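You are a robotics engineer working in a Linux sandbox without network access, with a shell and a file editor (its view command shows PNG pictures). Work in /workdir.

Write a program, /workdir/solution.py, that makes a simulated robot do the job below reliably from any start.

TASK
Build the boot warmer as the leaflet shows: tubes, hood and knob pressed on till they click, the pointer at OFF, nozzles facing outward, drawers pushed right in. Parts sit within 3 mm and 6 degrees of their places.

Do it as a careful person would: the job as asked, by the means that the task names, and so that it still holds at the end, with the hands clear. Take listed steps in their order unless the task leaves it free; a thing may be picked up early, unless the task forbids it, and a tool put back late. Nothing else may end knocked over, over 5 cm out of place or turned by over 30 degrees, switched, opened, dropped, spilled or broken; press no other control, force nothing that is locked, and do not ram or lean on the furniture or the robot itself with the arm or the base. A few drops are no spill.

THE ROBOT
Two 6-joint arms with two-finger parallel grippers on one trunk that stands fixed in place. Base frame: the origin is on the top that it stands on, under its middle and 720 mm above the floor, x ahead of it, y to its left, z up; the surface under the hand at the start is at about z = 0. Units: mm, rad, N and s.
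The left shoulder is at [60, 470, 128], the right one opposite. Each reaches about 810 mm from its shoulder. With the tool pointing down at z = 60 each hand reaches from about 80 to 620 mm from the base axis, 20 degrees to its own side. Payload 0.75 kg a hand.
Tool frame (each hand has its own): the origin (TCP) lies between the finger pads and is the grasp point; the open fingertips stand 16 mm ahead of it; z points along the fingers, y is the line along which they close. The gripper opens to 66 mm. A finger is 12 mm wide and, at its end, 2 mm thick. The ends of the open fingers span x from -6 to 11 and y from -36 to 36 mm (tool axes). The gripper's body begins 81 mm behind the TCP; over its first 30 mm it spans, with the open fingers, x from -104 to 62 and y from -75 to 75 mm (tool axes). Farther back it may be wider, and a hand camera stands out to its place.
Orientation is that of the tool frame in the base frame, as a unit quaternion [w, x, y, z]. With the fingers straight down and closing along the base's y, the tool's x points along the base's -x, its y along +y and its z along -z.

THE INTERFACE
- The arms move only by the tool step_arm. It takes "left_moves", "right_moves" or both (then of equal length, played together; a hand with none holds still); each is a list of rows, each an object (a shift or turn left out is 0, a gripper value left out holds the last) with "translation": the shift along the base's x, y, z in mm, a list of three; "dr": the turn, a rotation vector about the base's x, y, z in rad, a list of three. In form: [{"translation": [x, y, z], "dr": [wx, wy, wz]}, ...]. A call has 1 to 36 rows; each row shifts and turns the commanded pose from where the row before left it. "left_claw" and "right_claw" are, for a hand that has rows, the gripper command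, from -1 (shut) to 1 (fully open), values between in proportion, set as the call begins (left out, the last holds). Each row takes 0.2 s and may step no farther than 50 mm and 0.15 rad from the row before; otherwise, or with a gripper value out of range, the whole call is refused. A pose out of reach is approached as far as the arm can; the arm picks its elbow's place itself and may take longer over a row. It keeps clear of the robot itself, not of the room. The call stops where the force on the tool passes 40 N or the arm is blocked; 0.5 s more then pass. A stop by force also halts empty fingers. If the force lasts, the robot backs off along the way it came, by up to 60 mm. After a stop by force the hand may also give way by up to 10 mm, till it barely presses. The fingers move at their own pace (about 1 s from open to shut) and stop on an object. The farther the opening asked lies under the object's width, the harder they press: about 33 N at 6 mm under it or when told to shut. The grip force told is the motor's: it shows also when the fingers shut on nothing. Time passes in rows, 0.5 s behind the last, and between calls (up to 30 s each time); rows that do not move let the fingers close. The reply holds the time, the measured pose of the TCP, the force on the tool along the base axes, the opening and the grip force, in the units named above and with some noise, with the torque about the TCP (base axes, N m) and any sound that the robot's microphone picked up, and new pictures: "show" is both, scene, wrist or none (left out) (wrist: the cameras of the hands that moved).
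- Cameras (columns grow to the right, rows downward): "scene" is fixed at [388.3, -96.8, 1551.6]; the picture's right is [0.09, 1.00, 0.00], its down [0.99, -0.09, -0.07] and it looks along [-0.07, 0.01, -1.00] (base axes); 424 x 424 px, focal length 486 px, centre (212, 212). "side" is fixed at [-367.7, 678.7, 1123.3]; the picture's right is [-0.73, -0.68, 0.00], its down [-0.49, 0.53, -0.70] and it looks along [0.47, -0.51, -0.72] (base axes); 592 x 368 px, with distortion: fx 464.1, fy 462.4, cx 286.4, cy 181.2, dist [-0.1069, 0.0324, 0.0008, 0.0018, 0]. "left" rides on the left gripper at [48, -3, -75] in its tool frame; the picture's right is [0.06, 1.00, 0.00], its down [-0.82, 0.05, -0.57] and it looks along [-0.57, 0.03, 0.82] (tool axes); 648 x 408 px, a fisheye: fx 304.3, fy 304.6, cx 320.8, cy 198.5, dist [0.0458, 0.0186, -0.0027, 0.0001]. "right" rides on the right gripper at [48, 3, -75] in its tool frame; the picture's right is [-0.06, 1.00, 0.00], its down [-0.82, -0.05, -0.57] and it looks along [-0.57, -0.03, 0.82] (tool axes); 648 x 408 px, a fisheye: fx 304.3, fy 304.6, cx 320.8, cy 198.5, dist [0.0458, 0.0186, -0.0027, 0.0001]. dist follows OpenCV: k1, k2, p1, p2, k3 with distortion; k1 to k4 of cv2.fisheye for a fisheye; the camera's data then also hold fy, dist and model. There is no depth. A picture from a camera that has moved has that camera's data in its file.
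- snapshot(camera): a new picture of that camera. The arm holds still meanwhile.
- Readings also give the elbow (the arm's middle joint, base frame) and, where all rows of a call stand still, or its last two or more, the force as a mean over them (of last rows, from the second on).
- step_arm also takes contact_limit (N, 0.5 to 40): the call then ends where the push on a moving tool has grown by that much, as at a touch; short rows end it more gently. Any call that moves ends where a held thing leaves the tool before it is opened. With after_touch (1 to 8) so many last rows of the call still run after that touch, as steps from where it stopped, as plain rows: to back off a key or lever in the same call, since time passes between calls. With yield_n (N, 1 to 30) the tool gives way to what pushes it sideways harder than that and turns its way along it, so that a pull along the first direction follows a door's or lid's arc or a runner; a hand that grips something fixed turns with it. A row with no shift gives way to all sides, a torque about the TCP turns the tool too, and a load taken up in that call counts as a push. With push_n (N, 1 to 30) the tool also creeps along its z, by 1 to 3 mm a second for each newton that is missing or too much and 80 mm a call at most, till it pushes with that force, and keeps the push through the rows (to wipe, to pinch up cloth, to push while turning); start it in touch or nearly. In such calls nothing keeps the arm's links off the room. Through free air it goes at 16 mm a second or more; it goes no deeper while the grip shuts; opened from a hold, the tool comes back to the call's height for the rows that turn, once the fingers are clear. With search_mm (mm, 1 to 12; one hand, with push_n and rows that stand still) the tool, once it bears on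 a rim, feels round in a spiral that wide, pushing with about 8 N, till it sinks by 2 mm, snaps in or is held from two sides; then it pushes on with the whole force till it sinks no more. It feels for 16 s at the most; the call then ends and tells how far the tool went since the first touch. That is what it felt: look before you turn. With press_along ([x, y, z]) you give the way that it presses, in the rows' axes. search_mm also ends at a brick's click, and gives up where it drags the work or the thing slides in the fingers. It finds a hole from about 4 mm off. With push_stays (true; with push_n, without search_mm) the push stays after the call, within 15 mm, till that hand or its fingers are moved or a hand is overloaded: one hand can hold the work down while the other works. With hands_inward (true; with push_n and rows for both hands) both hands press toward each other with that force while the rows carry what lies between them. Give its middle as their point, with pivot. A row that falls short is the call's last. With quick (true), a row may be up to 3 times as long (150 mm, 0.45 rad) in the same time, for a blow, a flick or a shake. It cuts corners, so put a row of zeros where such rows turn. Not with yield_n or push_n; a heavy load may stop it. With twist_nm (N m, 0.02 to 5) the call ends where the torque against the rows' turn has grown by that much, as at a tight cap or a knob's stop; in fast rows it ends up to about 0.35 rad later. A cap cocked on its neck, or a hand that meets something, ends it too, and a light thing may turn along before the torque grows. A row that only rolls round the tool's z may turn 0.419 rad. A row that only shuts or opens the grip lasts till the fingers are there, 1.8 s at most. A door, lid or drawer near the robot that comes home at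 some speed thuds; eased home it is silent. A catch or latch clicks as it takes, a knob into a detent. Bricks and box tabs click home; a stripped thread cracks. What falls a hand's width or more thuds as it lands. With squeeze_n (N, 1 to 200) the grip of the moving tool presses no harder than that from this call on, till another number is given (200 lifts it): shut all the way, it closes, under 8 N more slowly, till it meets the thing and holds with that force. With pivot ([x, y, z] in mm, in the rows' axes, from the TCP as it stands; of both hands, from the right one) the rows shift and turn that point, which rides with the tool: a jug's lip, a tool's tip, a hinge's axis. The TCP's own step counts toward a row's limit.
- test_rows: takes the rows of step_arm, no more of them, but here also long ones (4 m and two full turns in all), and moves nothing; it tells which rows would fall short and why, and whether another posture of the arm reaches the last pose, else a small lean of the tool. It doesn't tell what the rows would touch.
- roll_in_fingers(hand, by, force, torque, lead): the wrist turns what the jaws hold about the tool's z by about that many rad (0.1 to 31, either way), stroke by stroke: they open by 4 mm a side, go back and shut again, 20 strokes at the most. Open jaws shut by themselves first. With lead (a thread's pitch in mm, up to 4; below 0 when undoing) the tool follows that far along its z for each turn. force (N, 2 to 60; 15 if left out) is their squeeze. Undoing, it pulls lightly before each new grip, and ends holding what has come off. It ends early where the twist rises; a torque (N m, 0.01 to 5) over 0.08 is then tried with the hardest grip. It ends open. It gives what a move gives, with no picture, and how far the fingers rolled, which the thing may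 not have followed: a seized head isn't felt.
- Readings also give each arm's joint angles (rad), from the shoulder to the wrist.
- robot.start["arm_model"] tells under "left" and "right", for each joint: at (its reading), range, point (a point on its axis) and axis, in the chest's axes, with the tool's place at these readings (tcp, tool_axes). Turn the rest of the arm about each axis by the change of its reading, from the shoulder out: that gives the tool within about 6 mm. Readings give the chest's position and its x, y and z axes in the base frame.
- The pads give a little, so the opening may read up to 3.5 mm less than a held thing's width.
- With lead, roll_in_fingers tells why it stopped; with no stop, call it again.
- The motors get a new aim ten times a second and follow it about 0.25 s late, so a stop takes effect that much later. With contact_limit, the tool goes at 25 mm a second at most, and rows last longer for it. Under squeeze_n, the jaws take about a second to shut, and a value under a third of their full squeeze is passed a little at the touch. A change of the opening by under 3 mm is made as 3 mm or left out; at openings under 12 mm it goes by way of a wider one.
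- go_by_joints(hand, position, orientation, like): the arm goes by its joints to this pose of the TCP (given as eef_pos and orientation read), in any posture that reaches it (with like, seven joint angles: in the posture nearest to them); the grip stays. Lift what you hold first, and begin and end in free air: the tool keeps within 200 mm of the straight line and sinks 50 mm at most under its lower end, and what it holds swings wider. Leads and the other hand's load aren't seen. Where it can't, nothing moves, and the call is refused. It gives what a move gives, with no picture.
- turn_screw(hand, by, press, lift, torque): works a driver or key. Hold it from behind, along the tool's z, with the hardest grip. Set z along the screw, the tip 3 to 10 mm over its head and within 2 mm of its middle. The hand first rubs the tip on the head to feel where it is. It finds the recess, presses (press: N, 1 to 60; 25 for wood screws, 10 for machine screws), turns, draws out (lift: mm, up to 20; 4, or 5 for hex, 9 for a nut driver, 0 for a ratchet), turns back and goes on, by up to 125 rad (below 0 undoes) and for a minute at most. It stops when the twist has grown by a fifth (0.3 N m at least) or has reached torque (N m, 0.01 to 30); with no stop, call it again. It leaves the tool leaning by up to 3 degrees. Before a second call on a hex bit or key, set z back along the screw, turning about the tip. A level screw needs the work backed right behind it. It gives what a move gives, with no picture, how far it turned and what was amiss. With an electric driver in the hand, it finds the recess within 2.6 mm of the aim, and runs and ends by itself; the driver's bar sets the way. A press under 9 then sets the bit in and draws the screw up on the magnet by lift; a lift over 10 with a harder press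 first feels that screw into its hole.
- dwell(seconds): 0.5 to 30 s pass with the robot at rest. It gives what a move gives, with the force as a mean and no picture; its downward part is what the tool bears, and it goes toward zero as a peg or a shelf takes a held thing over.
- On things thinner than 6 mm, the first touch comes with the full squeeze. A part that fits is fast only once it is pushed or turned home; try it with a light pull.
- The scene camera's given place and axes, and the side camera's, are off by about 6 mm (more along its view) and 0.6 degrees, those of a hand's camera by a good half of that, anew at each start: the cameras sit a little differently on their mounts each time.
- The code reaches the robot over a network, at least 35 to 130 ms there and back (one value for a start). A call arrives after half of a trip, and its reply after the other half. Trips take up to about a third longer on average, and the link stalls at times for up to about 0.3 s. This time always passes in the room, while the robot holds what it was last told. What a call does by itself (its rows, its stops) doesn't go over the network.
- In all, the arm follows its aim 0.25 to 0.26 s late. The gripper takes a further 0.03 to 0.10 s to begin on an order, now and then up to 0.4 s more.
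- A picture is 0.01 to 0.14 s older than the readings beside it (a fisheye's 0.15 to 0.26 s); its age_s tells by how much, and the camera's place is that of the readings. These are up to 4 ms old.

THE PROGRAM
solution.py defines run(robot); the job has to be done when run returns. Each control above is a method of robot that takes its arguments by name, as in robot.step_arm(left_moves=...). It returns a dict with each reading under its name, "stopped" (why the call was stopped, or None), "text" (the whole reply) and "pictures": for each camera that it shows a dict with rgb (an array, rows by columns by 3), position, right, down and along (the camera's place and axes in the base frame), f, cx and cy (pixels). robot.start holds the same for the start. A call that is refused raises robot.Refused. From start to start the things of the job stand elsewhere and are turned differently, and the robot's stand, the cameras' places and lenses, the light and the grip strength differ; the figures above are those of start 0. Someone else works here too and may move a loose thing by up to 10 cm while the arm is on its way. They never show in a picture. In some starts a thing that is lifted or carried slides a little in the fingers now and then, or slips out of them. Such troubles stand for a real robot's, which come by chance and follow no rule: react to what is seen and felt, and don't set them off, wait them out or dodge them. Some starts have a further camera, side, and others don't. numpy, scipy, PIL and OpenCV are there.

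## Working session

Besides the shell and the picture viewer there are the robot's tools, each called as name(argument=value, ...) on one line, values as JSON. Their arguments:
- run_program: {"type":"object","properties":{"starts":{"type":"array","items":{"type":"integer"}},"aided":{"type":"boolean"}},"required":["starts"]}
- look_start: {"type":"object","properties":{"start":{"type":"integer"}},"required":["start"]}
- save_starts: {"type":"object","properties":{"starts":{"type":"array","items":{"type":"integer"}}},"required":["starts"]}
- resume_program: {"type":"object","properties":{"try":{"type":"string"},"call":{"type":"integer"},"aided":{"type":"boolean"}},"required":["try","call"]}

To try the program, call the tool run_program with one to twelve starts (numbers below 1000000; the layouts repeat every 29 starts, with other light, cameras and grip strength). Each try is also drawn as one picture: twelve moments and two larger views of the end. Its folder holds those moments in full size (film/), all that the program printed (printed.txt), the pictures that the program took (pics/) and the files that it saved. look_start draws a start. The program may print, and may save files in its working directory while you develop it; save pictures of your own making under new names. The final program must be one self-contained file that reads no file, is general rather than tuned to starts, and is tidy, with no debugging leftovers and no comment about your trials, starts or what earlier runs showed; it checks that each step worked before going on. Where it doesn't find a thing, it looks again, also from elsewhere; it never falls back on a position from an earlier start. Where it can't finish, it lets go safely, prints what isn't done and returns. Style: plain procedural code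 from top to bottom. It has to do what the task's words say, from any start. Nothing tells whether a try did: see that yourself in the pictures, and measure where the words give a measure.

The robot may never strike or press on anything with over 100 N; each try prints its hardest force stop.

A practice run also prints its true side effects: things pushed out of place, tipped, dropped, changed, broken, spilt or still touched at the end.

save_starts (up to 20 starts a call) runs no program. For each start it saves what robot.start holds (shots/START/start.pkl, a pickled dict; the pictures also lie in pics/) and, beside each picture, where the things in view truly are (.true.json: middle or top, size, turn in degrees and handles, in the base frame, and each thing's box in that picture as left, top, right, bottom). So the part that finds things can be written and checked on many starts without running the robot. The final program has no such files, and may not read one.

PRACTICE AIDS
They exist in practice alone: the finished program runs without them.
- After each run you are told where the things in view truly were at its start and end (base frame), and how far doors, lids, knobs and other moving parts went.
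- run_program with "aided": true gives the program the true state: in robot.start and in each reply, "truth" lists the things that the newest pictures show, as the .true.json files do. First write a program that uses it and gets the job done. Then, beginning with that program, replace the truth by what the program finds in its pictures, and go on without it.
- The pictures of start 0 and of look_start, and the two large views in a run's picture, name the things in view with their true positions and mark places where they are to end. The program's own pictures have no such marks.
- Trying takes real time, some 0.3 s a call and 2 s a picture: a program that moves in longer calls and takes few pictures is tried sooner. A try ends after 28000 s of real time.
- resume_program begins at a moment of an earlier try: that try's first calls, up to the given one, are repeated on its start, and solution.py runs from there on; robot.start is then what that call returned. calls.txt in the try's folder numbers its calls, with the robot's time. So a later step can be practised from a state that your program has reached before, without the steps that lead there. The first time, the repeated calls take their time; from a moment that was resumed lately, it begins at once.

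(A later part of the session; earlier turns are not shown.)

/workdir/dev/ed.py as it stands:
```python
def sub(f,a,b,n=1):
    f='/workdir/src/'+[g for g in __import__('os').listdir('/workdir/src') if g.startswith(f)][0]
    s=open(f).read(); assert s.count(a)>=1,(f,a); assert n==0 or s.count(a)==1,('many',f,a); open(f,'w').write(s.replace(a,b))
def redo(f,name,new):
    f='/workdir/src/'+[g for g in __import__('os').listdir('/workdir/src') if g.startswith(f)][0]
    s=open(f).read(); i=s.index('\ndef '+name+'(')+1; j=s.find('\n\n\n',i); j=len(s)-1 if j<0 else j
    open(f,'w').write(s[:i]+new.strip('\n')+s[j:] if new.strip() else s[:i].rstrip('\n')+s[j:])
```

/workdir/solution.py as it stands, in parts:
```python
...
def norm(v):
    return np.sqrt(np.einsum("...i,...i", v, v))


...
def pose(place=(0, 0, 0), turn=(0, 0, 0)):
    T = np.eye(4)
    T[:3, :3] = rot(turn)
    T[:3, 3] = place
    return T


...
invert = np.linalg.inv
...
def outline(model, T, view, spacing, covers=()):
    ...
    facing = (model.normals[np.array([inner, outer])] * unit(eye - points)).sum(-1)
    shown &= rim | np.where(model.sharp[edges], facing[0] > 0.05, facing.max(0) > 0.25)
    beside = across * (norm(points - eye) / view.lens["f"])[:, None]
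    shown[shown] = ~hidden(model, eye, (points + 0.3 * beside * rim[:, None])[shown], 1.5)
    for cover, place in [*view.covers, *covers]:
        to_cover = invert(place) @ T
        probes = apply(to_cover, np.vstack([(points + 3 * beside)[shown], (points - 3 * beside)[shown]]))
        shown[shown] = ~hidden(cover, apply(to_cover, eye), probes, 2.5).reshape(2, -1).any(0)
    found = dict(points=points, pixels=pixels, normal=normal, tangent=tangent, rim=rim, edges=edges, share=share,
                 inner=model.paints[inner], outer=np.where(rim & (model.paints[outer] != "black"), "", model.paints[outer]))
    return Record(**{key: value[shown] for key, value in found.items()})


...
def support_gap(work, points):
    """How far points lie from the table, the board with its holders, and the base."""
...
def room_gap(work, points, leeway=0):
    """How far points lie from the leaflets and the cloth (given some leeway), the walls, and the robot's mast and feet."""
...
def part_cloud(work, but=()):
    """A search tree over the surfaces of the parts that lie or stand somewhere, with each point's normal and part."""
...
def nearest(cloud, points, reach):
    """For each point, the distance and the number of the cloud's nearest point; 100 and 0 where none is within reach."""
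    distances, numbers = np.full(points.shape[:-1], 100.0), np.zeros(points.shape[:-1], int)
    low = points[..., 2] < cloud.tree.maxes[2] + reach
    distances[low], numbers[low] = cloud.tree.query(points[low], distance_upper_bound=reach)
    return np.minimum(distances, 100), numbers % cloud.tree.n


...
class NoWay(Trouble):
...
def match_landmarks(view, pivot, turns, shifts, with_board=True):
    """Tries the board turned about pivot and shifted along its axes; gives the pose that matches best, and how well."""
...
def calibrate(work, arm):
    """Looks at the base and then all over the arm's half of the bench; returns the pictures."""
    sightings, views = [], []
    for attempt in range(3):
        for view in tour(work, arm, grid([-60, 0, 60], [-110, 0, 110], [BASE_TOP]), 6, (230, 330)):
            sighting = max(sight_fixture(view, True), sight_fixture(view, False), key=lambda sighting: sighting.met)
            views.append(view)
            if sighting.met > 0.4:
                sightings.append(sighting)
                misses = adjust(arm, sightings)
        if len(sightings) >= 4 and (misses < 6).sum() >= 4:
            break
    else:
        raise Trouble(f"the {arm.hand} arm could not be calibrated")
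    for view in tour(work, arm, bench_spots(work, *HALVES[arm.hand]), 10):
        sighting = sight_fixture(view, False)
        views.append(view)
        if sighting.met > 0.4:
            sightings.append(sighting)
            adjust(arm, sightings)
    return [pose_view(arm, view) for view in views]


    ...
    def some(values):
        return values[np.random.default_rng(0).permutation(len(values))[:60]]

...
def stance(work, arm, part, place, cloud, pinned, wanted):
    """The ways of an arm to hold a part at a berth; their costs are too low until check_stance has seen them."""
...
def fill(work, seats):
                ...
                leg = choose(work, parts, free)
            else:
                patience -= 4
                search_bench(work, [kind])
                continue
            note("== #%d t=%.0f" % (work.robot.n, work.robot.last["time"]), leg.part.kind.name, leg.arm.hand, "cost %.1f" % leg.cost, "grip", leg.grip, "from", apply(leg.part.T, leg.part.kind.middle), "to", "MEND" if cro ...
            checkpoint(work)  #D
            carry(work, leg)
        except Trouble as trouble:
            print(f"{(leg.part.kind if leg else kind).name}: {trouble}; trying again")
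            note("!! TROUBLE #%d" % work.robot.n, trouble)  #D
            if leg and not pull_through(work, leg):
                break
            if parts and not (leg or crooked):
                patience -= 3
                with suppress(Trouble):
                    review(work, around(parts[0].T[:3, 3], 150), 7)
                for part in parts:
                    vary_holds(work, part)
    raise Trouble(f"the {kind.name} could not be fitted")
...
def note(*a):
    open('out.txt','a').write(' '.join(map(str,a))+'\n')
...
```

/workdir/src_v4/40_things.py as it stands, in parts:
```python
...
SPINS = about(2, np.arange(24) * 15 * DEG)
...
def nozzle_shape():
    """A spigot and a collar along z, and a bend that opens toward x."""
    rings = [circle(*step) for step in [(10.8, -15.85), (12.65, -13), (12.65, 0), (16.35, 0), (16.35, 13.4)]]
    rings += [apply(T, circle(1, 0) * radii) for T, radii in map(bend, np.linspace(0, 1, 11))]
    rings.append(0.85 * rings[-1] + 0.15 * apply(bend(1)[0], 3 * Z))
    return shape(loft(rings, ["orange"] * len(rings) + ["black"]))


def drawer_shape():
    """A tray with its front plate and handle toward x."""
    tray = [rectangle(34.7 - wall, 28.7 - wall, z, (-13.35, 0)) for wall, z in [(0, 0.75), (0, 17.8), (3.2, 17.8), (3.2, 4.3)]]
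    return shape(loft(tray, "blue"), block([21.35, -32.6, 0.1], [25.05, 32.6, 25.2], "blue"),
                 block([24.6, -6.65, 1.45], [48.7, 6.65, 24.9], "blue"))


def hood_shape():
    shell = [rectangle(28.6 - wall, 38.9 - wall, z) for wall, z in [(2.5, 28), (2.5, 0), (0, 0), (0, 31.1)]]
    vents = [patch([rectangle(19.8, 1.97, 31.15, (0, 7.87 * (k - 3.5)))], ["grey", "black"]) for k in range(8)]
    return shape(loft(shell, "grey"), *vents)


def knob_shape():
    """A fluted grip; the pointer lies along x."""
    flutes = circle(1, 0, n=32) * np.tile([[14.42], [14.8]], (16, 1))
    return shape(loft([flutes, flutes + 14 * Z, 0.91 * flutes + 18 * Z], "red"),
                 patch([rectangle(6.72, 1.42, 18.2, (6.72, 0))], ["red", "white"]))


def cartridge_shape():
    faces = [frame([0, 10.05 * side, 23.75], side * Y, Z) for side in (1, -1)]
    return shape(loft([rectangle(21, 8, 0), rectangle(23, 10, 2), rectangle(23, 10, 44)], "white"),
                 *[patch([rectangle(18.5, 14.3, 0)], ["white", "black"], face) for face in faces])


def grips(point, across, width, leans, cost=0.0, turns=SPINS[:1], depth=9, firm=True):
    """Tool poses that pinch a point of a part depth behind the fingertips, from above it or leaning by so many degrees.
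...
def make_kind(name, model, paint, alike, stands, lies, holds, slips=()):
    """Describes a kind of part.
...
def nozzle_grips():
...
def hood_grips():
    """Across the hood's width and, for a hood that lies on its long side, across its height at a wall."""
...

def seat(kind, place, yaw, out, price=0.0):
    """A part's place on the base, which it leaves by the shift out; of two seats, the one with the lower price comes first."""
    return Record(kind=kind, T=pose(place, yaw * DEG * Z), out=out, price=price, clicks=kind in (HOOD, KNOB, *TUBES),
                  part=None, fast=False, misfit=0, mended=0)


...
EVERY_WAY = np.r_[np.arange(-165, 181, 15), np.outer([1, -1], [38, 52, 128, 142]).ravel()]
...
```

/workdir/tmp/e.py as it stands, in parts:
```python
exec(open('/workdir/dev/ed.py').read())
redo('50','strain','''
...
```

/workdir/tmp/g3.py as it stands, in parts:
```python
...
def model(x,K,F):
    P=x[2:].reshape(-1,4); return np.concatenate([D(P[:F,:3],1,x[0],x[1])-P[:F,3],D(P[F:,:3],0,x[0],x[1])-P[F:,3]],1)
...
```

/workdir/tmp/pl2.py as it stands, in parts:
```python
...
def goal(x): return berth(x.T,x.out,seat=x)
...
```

```bash
cd /workdir && cat src/80_handle.py
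```

```text
# ---------------------------------------------------------------- handling the parts

SLIPS = [pose([x, 0, z], turn * Y) for x, z, turn in grid(np.arange(-8, 9, 4), np.arange(-15, 11, 5), np.arange(-2, 3) * 0.22)]
PECKS = sorted(grid(*[1.5 * np.arange(-2, 3)] * 2), key=lambda offset: norm(offset * [1, 1.1]))[:21]
ENTERED = {HOOD: 2.8, LONG_TUBE: 8, SHORT_TUBE: 8}  # a part this near its place has passed the rim


def is_holding(arm):
    return arm.held is not None and arm.opening > 0.6 * arm.held.width


def held_pose(arm):
    return tool_pose(arm) @ arm.held.in_hand


def sight_held(work, arm, view):
    """Measures how the held part lies in the fingers; if it fits worse than before, tries the ways it may have slipped."""
    def apart(a, b):
        return norm(apply(a, part.kind.hull) - apply(b, part.kind.hull)).mean()

    def from_pose(start, reaches, spacing=3):
        found = fit(part.kind.model, start, [view], [0.02, 0.04, 0.02, 1, 0.6, 1], reaches, pinch, spacing=spacing)
        found.gain -= 0.005 * (found.length + 200) * apart(found.T, T)
        return found

    def refined(slipped):
        starts = []
        for tried in sorted((from_pose(start, (16, 10, 5), 9) for start in slipped), key=lambda tried: -tried.gain):
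            if len(starts) < 8 and all(apart(tried.T, start) > 1.2 for start in starts):
                starts.append(tried.T)
        return [from_pose(start, fine) for start in starts]

    if not is_holding(arm):
        raise Trouble("it has slipped out")
    part, pinch, fine = arm.held, view.tool @ pose(PINCH), (5, 3.5, 2.5, 2)
    T = view.tool @ part.in_hand
    found = likeliest([from_pose(T, fine), from_pose(T, (14, 9, *fine))], 0.02)
    if not 0 < 0.9 * part.met_in_hand < found.met or norm(found.moved * [30, 30, 30, 1, 1, 1]) > 1.5:
        centred = pose(-PINCH - Y * apply(part.in_hand, part.pinched)[1]) @ part.in_hand
        found = likeliest([found, *refined(pinch @ slip @ centred for slip in SLIPS)], 0.03)
        if found.met < 0.55:
            tilt = 0.1 if part.kind is NOZZLE else 0.03
            jolts = work.dice.normal(0, [tilt, 0.08, tilt, 2, 1, 2], (40, 6))
            found = likeliest([found, *refined(pinch @ twist(jolt) @ invert(pinch) @ found.T for jolt in jolts)], 0.03)
    note("   held", "%.2f" % found.met, int(found.gain), six(pose(-PINCH) @ invert(view.tool) @ found.T @ invert(part.in_hand) @ pose(PINCH)), "open", arm.opening, off(part.kind, found.T))  #D
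    keep(view, part.kind, found.T)  #D
    if found.met > max(0.25, 0.65 * part.met_in_hand):
        part.in_hand, part.met_in_hand = invert(view.tool) @ found.T, found.met
    part.T = view.tool @ part.in_hand


def sight_support(work, views, place):
    """Measures the base or the board where a berth lies on it; returns the berth's pose as these views see it."""
    on_base = place.seat or place.T[2, 3] > BASE_TOP - 10
    if not (on_base or place.holder):
        return place.T
    local = invert(work.base if on_base else work.board) @ place.T
    seen = (sight_base if on_base else sight_board)(work, views, place.T[:3, 3])
    if seen is None:
        raise Trouble("its place is not where it was")
    place.T = (work.base if on_base else work.board) @ local
    return seen @ local


def is_between_pads(part):
    """Whether both pads reach well over the faces that they are to pinch."""
    x, y, z = apply(part.in_hand, part.kind.points).T
    covered = (np.abs(x - PINCH[0]) < 4) & (z < 4)
    return all((covered & (np.abs(y - side * part.width / 2) < 3)).any() for side in (1, -1))


def take(work, leg):
    """Grips a part; returns False, with the hand still open, if it lies elsewhere than the plan had it."""
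    arm, part, views = leg.arm, leg.part, []
    park(work, work.arms[OTHER[arm.hand]])
    tool, part.T = leg.start.tool, part.T @ leg.start.turn
    for back in (60, 30):
        if views:
            glide(work, arm, tool @ pose(-45 * Z))
            reply = glide(work, arm, tool @ pose(-back * Z), picture=True)
        else:
            reply = travel(work, arm, solve(arm, tool @ pose(-back * Z)), leg.start.opening, picture=True)
        views.append(look(arm, reply))
        found = measure_again(work, part, views)
        if len(views) > 1:
            alone = measure_again(work, part, views[1:])
            found = alone if alone.met > found.met + 0.12 or alone.met < 0.15 else found
        note("   seen %.2f" % found.met, six(pose(-apply(part.T, part.kind.middle)) @ found.T @ invert(part.T) @ pose(apply(part.T, part.kind.middle))), off(part.kind, found.T))  #D
        keep(views[-1], part.kind, found.T)  #D
        tool = found.T @ part.holds.grips[leg.grip]
        change = untwist(invert(leg.start.tool) @ tool)
        elsewhere = norm(change[3:]) > 7 or norm(change[:3]) > 0.2
        if found.met < (CLEAR_FIT if elsewhere else 0.3):
            raise Trouble("it is not where it was")
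        part.T = found.T
        if elsewhere:
            return False
    settle(work, arm, tool @ pose(-12 * Z), PINCH, (1.5, 1.5, 2), 3)
    with suppress(Trouble):
        settle(work, arm, tool, PINCH, (1.2, 1.2, 1.2), 4)
    if norm(arm.force) > 10:
        ease(work, arm)
    part.in_hand, part.met_in_hand = invert(tool_pose(arm)) @ part.T, 0
    part.width, part.pinched = part.holds.widths[leg.grip], apply(part.holds.grips[leg.grip], PINCH)
    if norm(tool_pose(arm)[:3, 3] - tool[:3, 3]) > 4 and not is_between_pads(part):
        raise Trouble("the fingers do not get round it")
    note("   at", six(invert(tool) @ tool_pose(arm)), arm.force)  #D
    step(work, arm, [{}] * 7, 0)
    note("   shut", arm.opening, part.width, arm.force)  #D
    if abs(arm.opening + 1 - part.width) > 4.5:
        raise Trouble("the grip is wrong")
    arm.held = part
    return True


def lift(work, arm):
    """Raises the held part, at first in short steps that end if it sticks."""
    tool = tool_pose(arm)
    for height in (6, 12, 20):
        glide(work, arm, pose(height * Z) @ tool, 0.2)
        if arm.force[2] < -16:
            raise Trouble("it is stuck")
    sight_held(work, arm, look(arm, glide(work, arm, pose(LIFT) @ tool, picture=True)))


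def distance_to(arm, T, outward):
    """How far the held part still has to go to the pose T."""
    point = apply(invert(arm.held.in_hand), PINCH)
    return (apply(tool_pose(arm), PINCH) - apply(T, point)) @ outward


def feed(work, arm, T, outward):
    """Moves the held part on toward the pose T, and a little beyond, in short steps until it bears on something."""
    aim, free, upright = distance_to(arm, T, outward), min(arm.force @ outward, 2), outward[2] > 0.5
    while aim > -9:
        aim -= 3 if not upright and (aim < 9 or aim > 60) else 5
        glide(work, arm, pose(aim * outward) @ T @ invert(arm.held.in_hand), 0.2, touching=True)
        lag = distance_to(arm, T, outward) - aim
        note("      feed %.1f lag %.1f" % (aim, lag), (held_pose(arm) - T)[:3, 3], arm.force)  #D
        if lag > (11 if upright else 7) or (arm.force @ outward - free > 6 and lag > 1):
            break


def feel_way_in(work, arm, T, tip):
    """Rubs the held part round on the rim that it bears on; if it sinks in, rights it and moves it on."""
    before = apply(held_pose(arm), tip)
    with suppress(Trouble):
        step(work, arm, [{}], push_n=9, search_mm=3.5, press_along=[0, 0, -1])
    after = apply(held_pose(arm), tip)
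    ease(work, arm)
    note("      felt", after - before, (held_pose(arm) - T)[:3, 3], six(held_pose(arm) @ invert(T))[:3])  #D
    if after[2] < before[2] - 1:
        T = pose((apply(held_pose(arm), tip) - apply(T, tip)) * [1, 1, 0]) @ T
        glide(work, arm, pose(distance_to(arm, T, Z) * Z) @ T @ invert(arm.held.in_hand), 0.1, touching=True)
        feed(work, arm, T, Z)


def push_home(work, arm, T, place, tip):
    """Pushes the held part into a berth from its mouth; returns whether it has got there."""
    def is_home(within):
        return place.seat.fast if clicks else distance_to(arm, T, outward) < within

    outward, clicks = unit(place.out), place.seat and place.seat.clicks
    upright, entered = outward[2] > 0.5, ENTERED.get(arm.held.kind, norm(place.out) - 4)
    feed(work, arm, T, outward)
    if not (place.seat or place.holder):
        ease(work, arm)
        return True
    if upright and not is_home(0) and distance_to(arm, T, outward) > entered:
        feel_way_in(work, arm, T, tip)
    for force in (12, 18, 24, 29, 33) if clicks else (12, 14, 16) if upright else (7, 8, 8):
        left = distance_to(arm, T, outward)
        if is_home(1.5) or left < -6 or (force > 12 and left > entered + 1):
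            break
        give(work, arm, arm.force - force * outward)
        note("      press", force, (held_pose(arm) - T)[:3, 3], arm.force, six(held_pose(arm) @ invert(T))[:3])  #D
        if not is_home(0) and 4 < distance_to(arm, T, outward) < left - 1.5:
            feed(work, arm, T, outward)
    ease(work, arm)
    note("      eased", (held_pose(arm) - T)[:3, 3], arm.force, (10 * arm.torque).round())  #D
    return is_home(4.5)


def draw_back(work, arm, T, place):
    """Takes the held part out of a berth that it has entered; returns False if it sits fast."""
    outward = unit(place.out)
    for aim in np.arange(distance_to(arm, T, outward) + 5, norm(place.out) + 6, 5):
        glide(work, arm, pose(aim * outward) @ T @ invert(arm.held.in_hand), 0.2, touching=True)
        if arm.force @ outward < -10 - 6 * outward[2]:
            feed(work, arm, T, outward)
            ease(work, arm)
            return False
    return True


def lowest_point(kind, T, outward):
    heights = apply(T, kind.hull) @ outward
    return kind.hull[heights < heights.min() + 1.5].mean(0)


def check_room(work, arm, T, place):
    """Makes sure that the hand can still bring the part to the pose T as it now holds it."""
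    qs = solve(arm, np.array([T, pose(place.out) @ T]) @ invert(arm.held.in_hand))
    fixed, loose, _ = gaps(work, arm, qs, arm.opening, part_cloud(work, [arm.held]))
    if not within_limits(qs) or min(fixed.min(), loose.min()) < -3:
        raise Trouble("it has slipped too far in the fingers")


def put(work, arm, place, turn):
    """Brings the held part to a berth; where it strikes the rim, it tries again a little to one side."""
    part, outward, views = arm.held, unit(place.out), []
    across, tip = frame(np.zeros(3), outward, X)[:3, :2], lowest_point(part.kind, place.T @ turn, outward)
    upright = outward[2] > 0.5
    reply = travel(work, arm, solve(arm, pose(place.way + 55 * Z * (not upright)) @ place.T @ turn @ invert(part.in_hand)), picture=True)
    for attempt, offset in enumerate([np.zeros(2), *PECKS[:5 if upright else None]]):
        views.append(look(arm, reply))
        sight_held(work, arm, views[-1])
        T = pose(across @ offset / (1 + upright)) @ sight_support(work, views[:1] + views[1:][-1:], place) @ turn
        check_room(work, arm, T, place)
        mouth = pose(place.out + 5 * outward) @ T @ invert(part.in_hand)
        if attempt:
            settle(work, arm, mouth, apply(part.in_hand, tip), 0.5 + 1.5 * np.abs(outward))
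            note("   mouth", offset, apply(held_pose(arm), tip) - apply(T, tip), arm.force)  #D
            if push_home(work, arm, T, place, tip) or not draw_back(work, arm, T, place):
                return
        elif not upright:
            glide(work, arm, pose(17 * outward) @ mouth)
        reply = glide(work, arm, pose(4 * outward) @ mouth, picture=True)
    raise Trouble("it does not go in")


def straighten(work, arm, place, turn):
    """Turns and pushes the held part, which sits badly on its seat, into place."""
    part, outward = arm.held, unit(place.out)
    view = look(arm, glide(work, arm, tool_pose(arm), picture=True))
    sight_held(work, arm, view)
    T = sight_support(work, [view], place) @ turn
    for _ in range(3):
        glide(work, arm, pose(distance_to(arm, T, outward) * outward) @ T @ invert(part.in_hand), 0.2)
    push_home(work, arm, T, place, lowest_point(part.kind, T, outward))


def let_go(work, arm, opening):
    """Opens the fingers and draws them back; returns the pictures taken on the way."""
    if is_holding(arm):
        arm.held.T = held_pose(arm)
    arm.held, tool = None, tool_pose(arm)
    step(work, arm, [{}] * 5, opening)
    glide(work, arm, tool @ pose(-12 * Z), 0.2)
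    return [look(arm, glide(work, arm, tool @ pose(-back * Z), picture=True)) for back in (30, 60)]


def check_seat(work, seat, views):
    """Notes how far the part on a seat is off, in shares of what is allowed; returns False if it is not seen there."""
    part, base = seat.part, sight_base(work, views, apply(work.base, seat.T[:3, 3]))
    found = measure_again(work, part, views)
    off_seat = untwist(invert((work.base if base is None else base) @ seat.T) @ found.T)
    note("   placed", part.kind.name, "%.2f" % found.met, off_seat * [57.3, 57.3, 57.3, 1, 1, 1], off(part.kind, found.T))  #D
    keep(views[-1], part.kind, found.T)  #D
    if base is None or found.met < 0.4 or norm(off_seat[3:]) > 14:
        return False
    part.T = work.base @ invert(base) @ found.T
    out = 0 if seat.clicks else off_seat[3:] @ seat.T[:3, :3].T @ unit(seat.out)
    seat.misfit = max(out / 3, abs(off_seat[2]) / (6 * DEG) * (part.kind in (KNOB, NOZZLE)))
    return True


def inspect(work, seats):
    """Looks at the parts on these seats, each from its own side; one that is not there counts as lost."""
    for arm in work.arms.values():
        mine = [seat for seat in seats if seat.part and (seat.T[1, 3] >= 0) == (arm.hand == "left")]
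        for count in (4, 6):
            if mine:
                spots = np.array([apply(work.base @ seat.T, seat.kind.middle) + seat.out / 2 for seat in mine])
                views = list(tour(work, arm, spots, count, (170, 260)))
                mine = [seat for seat in mine if views and not check_seat(work, seat, views)]
        for seat in [seat for seat in mine if not seat.fast]:
            work.parts.remove(seat.part)
            seat.part = None


def deliver(work, arm, end):
    """Puts the held part at the end of a leg, lets go and checks where it is."""
    part, seat = arm.held, end.place.seat
    (straighten if part.seat else put)(work, arm, end.place, end.turn)
    if seat:
        part.seat, seat.part, seat.misfit = seat, part, 0
    views = let_go(work, arm, end.opening)
    if not seat:
        found = measure_again(work, part, views)
        note("   left %.2f" % found.met, off(part.kind, found.T))  #D
        part.T = found.T
        if found.met < 0.4:
            review(work, around(part.T[:3, 3], 130), 6)
    elif seat.kind not in (HOOD, *TUBES) and (not check_seat(work, seat, views) or seat.misfit > 0.6):
        inspect(work, [seat])


def carry(work, leg):
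    """Carries out one leg of a plan."""
    if take(work, leg):
        if not leg.part.seat:
            lift(work, leg.arm)
        deliver(work, leg.arm, leg.end)


def set_down(work, arm):
    """Puts the held part into a holder or on a flat place; failing that, lowers it where it is."""
    part = arm.held
    for _ in range(3):
        end = way_out(work, arm) if is_holding(arm) else None
        if end:
            try:
                deliver(work, arm, end)
            except Trouble:
                work.failures.append((arm.hand, apply(end.place.T, part.kind.middle), end.tool))
                ease(work, arm)
    if is_holding(arm):
        T = held_pose(arm)
        feed(work, arm, pose(-apply(T, part.kind.hull)[:, 2].min() * Z) @ T, Z)
        ease(work, arm)
        let_go(work, arm, min(part.width + 14, 66))


def recover(work, leg):
    """Gets the hand free after a leg has failed, and looks where the parts now are."""
    arm, part, seat = leg.arm, leg.part, leg.end.place.seat
    end = leg.end if arm.held else leg.start
    if arm.held and seat and seat.fast:
        part.seat, seat.part = seat, part
    work.failures.append((arm.hand, apply(end.place.T, part.kind.middle), end.tool))
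    if not arm.held:
        vary_holds(work, part)
    ease(work, arm)
    place = apply(held_pose(arm) if arm.held else part.T, part.kind.middle)
    if is_holding(arm) and not part.seat and norm(tool_pose(arm)[:3, 3] - leg.start.tool[:3, 3]) > 15:
        set_down(work, arm)
    if arm.held and not is_holding(arm) and not part.seat:
        place = tool_pose(arm)[:3, 3]
        work.parts.remove(part)
    if min(norm((tool_pose(arm) - end.tool)[:3, 3]) for end in (leg.start, leg.end)) < 45:
        let_go(work, arm, end.opening)
    elif arm.held:
        arm.held = None
        step(work, arm, [{}] * 5, 66)
    if part.seat:
        inspect(work, [part.seat])
    elif part.kind in review(work, around(place, 150), 7):
        search_bench(work, [part.kind])
```

```bash
cd /workdir && cat > dev/final.sh <<'E'
cd /workdir; cat src/*.py | grep -v '#D$' | sed 's/#F //' > solution.py; python3 -m py_compile solution.py
E
python3 - <<'E'
exec(open('/workdir/dev/ed.py').read())
sub('90','''    except Trouble as trouble:
        print(trouble)
        note("!! GAVE UP", trouble)  #D
''','''    except (Trouble, ArithmeticError, ValueError) as trouble:
        print(trouble)
        note("!! GAVE UP", traceback.format_exc())  #D
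''')
E
sh dev/final.sh; wc solution.py; grep -n "note(\|keep(\|#D\|#F\|pickle\|open(\|truth" solution.py; python3 -m pyflakes solution.py 2>&1 | head; awk '{ if (length($0)>140) print FILENAME": "FNR": "length($0) }' solution.py
python3 - <<'E'
import ast,collections
src=open('/workdir/solution.py').read(); t=ast.parse(src)
loads=collections.Counter(n.id for n in ast.walk(t) if isinstance(n,ast.Name) and isinstance(n.ctx,ast.Load))
for n in t.body:
    if isinstance(n,(ast.FunctionDef,ast.ClassDef)) and not loads[n.name]: print('unused def',n.name)
    if isinstance(n,ast.Assign):
        for x in ast.walk(n):
            if isinstance(x,ast.Name) and isinstance(x.ctx,ast.Store) and not loads[x.id]: print('unused global',x.id)
    if isinstance(n,ast.FunctionDef):
        l={x.id for x in ast.walk(n) if isinstance(x,ast.Name) and isinstance(x.ctx,ast.Load)}
        for x in ast.walk(n):
            if isinstance(x,ast.Name) and isinstance(x.ctx,ast.Store) and x.id not in l and x.id!='_': print('unused local',n.name,x.id)
            if isinstance(x,ast.arg) and x.arg not in l: print('unused arg',n.name,x.arg)
attrs=collections.Counter(n.attr for n in ast.walk(t) if isinstance(n,ast.Attribute) and isinstance(n.ctx,ast.Load))
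for n in ast.walk(t):
    if isinstance(n,ast.Call) and getattr(n.func,'id','') in('Record','dict'):
        for k in n.keywords:
            if k.arg and not attrs[k.arg]: print('unused field',k.arg,n.lineno)
E
```

```text
  2077  13961 106144 solution.py
python3.13: No module named pyflakes
solution.py: 633: 155
solution.py: 637: 178
solution.py: 645: 170
solution.py: 713: 143
solution.py: 721: 146
solution.py: 1178: 141
solution.py: 1353: 141
solution.py: 1527: 141
solution.py: 1571: 142
solution.py: 1588: 147
solution.py: 1592: 154
unused local calibrate attempt
unused field f 438
unused field fy 438
unused field cx 438
unused field cy 438
unused field dist 438
unused field rim 340
unused field edges 340
unused field share 340
```

```bash
cd /workdir && for n in 633 637 645 713 721 1178 1353 1527 1571 1588 1592; do sed -n "${n}p" solution.py; done; grep -n "\.rim\b\|\.edges\|\.share" src/*.py dev/*.py | head; cat dev/ed.py
```

```text
NOZZLE = make_kind("nozzle", nozzle_shape(), "orange", SPINS[:1], [[x, y * side, z] for x, y, z in ((-0.1, 1, 0), (0.6, 0.68, -0.41)) for side in (1, -1)],
                   + [hold for x in (-34, -14, 4) for hold in grips(np.array([x, 0, 12.0]), Y, 57.4, [*range(-45, 46, 15), -142, -128, 128, 142, 180], 2.5, depth=7, firm=False)])
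                         for hold in grips([0, -4 * side, z], X, 46, side * np.r_[15:121:15, 38, 52], 0.4 + (37 - z) / 30)], [pose(z * Z, np.pi * Y) for z in (44, 47.5)])
    """For each posture: the least room toward fixed things; and for each point of the arm: its room toward the nearest part, and that part."""
    fixed = np.minimum.reduce([support_gap(work, points), room_gap(work, points, 16 * (radii == 0)), points[..., 2] - work.unseen_height]) - radii
        marks = some(np.array([[*point, np.arctan2(*(b - a)[1::-1])] for a, b in ends for point in np.linspace(a, b, int(norm(b - a) / 2))]))
        starts = [match_landmarks(view, np.eye(4), [(0, 1), (0, 1), (0.6, 0.04)], [(130, 6.5), (130, 6.5), (0, 1)], False) for view in views]
            start, end = (Record(place=spot.place, turn=part.kind.alike[turn], tool=spot.tools[turn, grip], **vars(spot.checked[turn, grip]))
    room = np.minimum.reduce([support_gap(work, corners), room_gap(work, corners), nearest(part_cloud(work, [part]), corners, 20)[0]]).min(-1)
    options = [(0, part, [[stance(work, arm, part, place, cloud, work.parts, part.holds.firm) for place in places]]) for arm in work.arms.values()]
    leg.end.place, leg.end.turn = goal, max(part.kind.alike, key=lambda turn: np.trace(invert(goal.T @ turn)[:3, :3] @ (part.T @ leg.start.turn)[:3, :3]))
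dev/fitdims.py:15:                    p2=mm.ends[l.edges,0]+l.share[:,None]*(mm.ends[l.edges,1]-mm.ends[l.edges,0]); a[:,k]=((apply(T,p2)-P)*pl).sum(1)/.05
def sub(f,a,b,n=1):
    f='/workdir/src/'+[g for g in __import__('os').listdir('/workdir/src') if g.startswith(f)][0]
    s=open(f).read(); assert s.count(a)>=1,(f,a); assert n==0 or s.count(a)==1,('many',f,a); open(f,'w').write(s.replace(a,b))
def redo(f,name,new):
    f='/workdir/src/'+[g for g in __import__('os').listdir('/workdir/src') if g.startswith(f)][0]
    s=open(f).read(); i=s.index('\ndef '+name+'(')+1; j=s.find('\n\n\n',i); j=len(s)-1 if j<0 else j
    open(f,'w').write(s[:i]+new.strip('\n')+s[j:] if new.strip() else s[:i].rstrip('\n')+s[j:])
```

```bash
cd /workdir && export OMP_NUM_THREADS=1 OPENBLAS_NUM_THREADS=1 && cp solution.py tmp/before_tidy.py && python3 - <<'E'
exec(open('/workdir/dev/ed.py').read())
sub('30','''tangent=tangent, rim=rim, edges=edges, share=share,
                 inner=model.paints[inner], outer=''','''tangent=tangent, inner=model.paints[inner],
                 outer=''')
sub('60','for attempt in range(3):','for _ in range(3):')
s=open('/workdir/src/40_things.py').read()
i=s.index('NOZZLE = make_kind'); j=s.index('KINDS = ')
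s=s[:i]+'''NOZZLE = make_kind("nozzle", nozzle_shape(), "orange", SPINS[:1],
                   [[x, y * side, z] for x, y, z in ((-0.1, 1, 0), (0.6, 0.68, -0.41)) for side in (1, -1)], [Z, 0.5 * Z - 0.87 * X],
                   nozzle_grips(), [pose(48 * X, turn * Y) @ pose(-48 * X) for turn in (0.15, -0.15)])
DRAWER = make_kind("drawer", drawer_shape(), "blue", SPINS[:1], [Z], [-Z, X], drawer_grips())
HOOD = make_kind("hood", hood_shape(), "grey", SPINS[::12], [Z, Y], [-Z, X], hood_grips(), [pose(7.87 * Y), pose(-7.87 * Y)])
KNOB = make_kind("knob", knob_shape(), "red", SPINS[:1], [Z], [-Z, X], knob_grips())
CARTRIDGE = make_kind("cartridge", cartridge_shape(), "white", SPINS[::12], [Z, Y], [X, -Z], cartridge_grips(),
                      [pose(z * Z, np.pi * Y) for z in (44, 47.5)])
'''+s[j:]
s=s.replace('''def seat(kind, place''','''def drawer_grips():
    """By the handle or, only to move it, across the tray."""
    holds = grips(np.array([38.0, 0, 14]), Y, 13.3, EVERY_WAY)
    for x in (-34, -14, 4):
        holds += grips(np.array([x, 0, 12.0]), Y, 57.4, [*range(-45, 46, 15), -142, -128, 128, 142, 180], 2.5, depth=7, firm=False)
    return holds


def knob_grips():
    """From above or, only to move it, from the side or from below."""
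    return (grips(12.5 * Z, Y, 29.5, [0, 15, 30], 0, SPINS) + grips(12.5 * Z, Y, 29.5, [0, 15, 30, 38, 45], 0.3, SPINS, 6)
            + grips(9 * Z, Y, 29.5, [52, 90, 128, 142, 170], 1, SPINS[::2], 5, False))


def cartridge_grips():
    """At its top either way or, for one that lies flat, across its width."""
    holds = grips(36 * Z, Y, 20, EVERY_WAY) + grips(36 * Z, X, 46, EVERY_WAY, 0.3)
    for z in (37, 23, 10):
        for side in (1, -1):
            holds += grips([0, -4 * side, z], X, 46, side * np.r_[15:121:15, 38, 52], 0.4 + (37 - z) / 30)
    return holds


def seat(kind, place''')
open('/workdir/src/40_things.py','w').write(s)
sub('50','''"""For each posture: the least room toward fixed things; and for each point of the arm: its room toward the nearest part, and that part."""''',
 '''"""For each posture: the least room toward fixed things, each arm point's room toward the nearest part, and that part."""''')
sub('50','''points[..., 2] - work.unseen_height]) - radii
    return fixed.min(1), loose''','''points[..., 2] - work.unseen_height])
    return (fixed - radii).min(1), loose''')
sub('65','''        marks = some(np.array([[*point, np.arctan2(*(b - a)[1::-1])] for a, b in ends for point in np.linspace(a, b, int(norm(b - a) / 2))]))''',
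'''        marks = some(np.array([[*point, np.arctan2(*(b - a)[1::-1])]
                               for a, b in ends for point in np.linspace(a, b, int(norm(b - a) / 2))]))''')
sub('65','''        starts = [match_landmarks(view, np.eye(4), [(0, 1), (0, 1), (0.6, 0.04)], [(130, 6.5), (130, 6.5), (0, 1)], False) for view in views]
''','''        turns, shifts = [(0, 1), (0, 1), (0.6, 0.04)], [(130, 6.5), (130, 6.5), (0, 1)]
        starts = [match_landmarks(view, np.eye(4), turns, shifts, False) for view in views]
''')
sub('70','''tool=spot.tools[turn, grip], **vars(spot.checked[turn, grip]))
                          for spot, turn, grip in ways[:2])''','''tool=spot.tools[turn, grip],
                                 **vars(spot.checked[turn, grip])) for spot, turn, grip in ways[:2])''')
sub('70','''    room = np.minimum.reduce([support_gap(work, corners), room_gap(work, corners), nearest(part_cloud(work, [part]), corners, 20)[0]]).min(-1)
''','''    others = nearest(part_cloud(work, [part]), corners, 20)[0]
    room = np.minimum.reduce([support_gap(work, corners), room_gap(work, corners), others]).min(-1)
''')
sub('70','''    options = [(0, part, [[stance(work, arm, part, place, cloud, work.parts, part.holds.firm) for place in places]]) for arm in work.arms.values()]
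''','''    options = [(0, part, [[stance(work, arm, part, place, cloud, work.parts, part.holds.firm) for place in places]])
               for arm in work.arms.values()]
''')
sub('70','''    leg.end.place, leg.end.turn = goal, max(part.kind.alike, key=lambda turn: np.trace(invert(goal.T @ turn)[:3, :3] @ (part.T @ leg.start.turn)[:3, :3]))
''','''    held = part.T @ leg.start.turn
    leg.end.place, leg.end.turn = goal, max(part.kind.alike, key=lambda turn: np.trace((invert(goal.T @ turn) @ held)[:3, :3]))
''')
E
sh dev/final.sh; awk '{ if (length($0)>140) print FNR": "length($0) }' solution.py
python3 - <<'E'
import sys,importlib,numpy as np
sys.path[:0]=['/workdir','/workdir/tmp']
import solution as a, before_tidy as b
for (k,_),(l,_) in zip(a.KINDS,b.KINDS):
    print(k.name,len(k.holds.grips),all(np.array_equal(getattr(k.holds,f),getattr(l.holds,f)) for f in('grips','widths','firm','costs')),np.array_equal(k.rests,l.rests),np.array_equal(k.slips,l.slips))
E
```

```text
nozzle 943 True True True
drawer 94 True True True
knob 504 True True True
long tube 140 True True True
short tube 76 True True True
hood 326 True True True
cartridge 248 True True True
```

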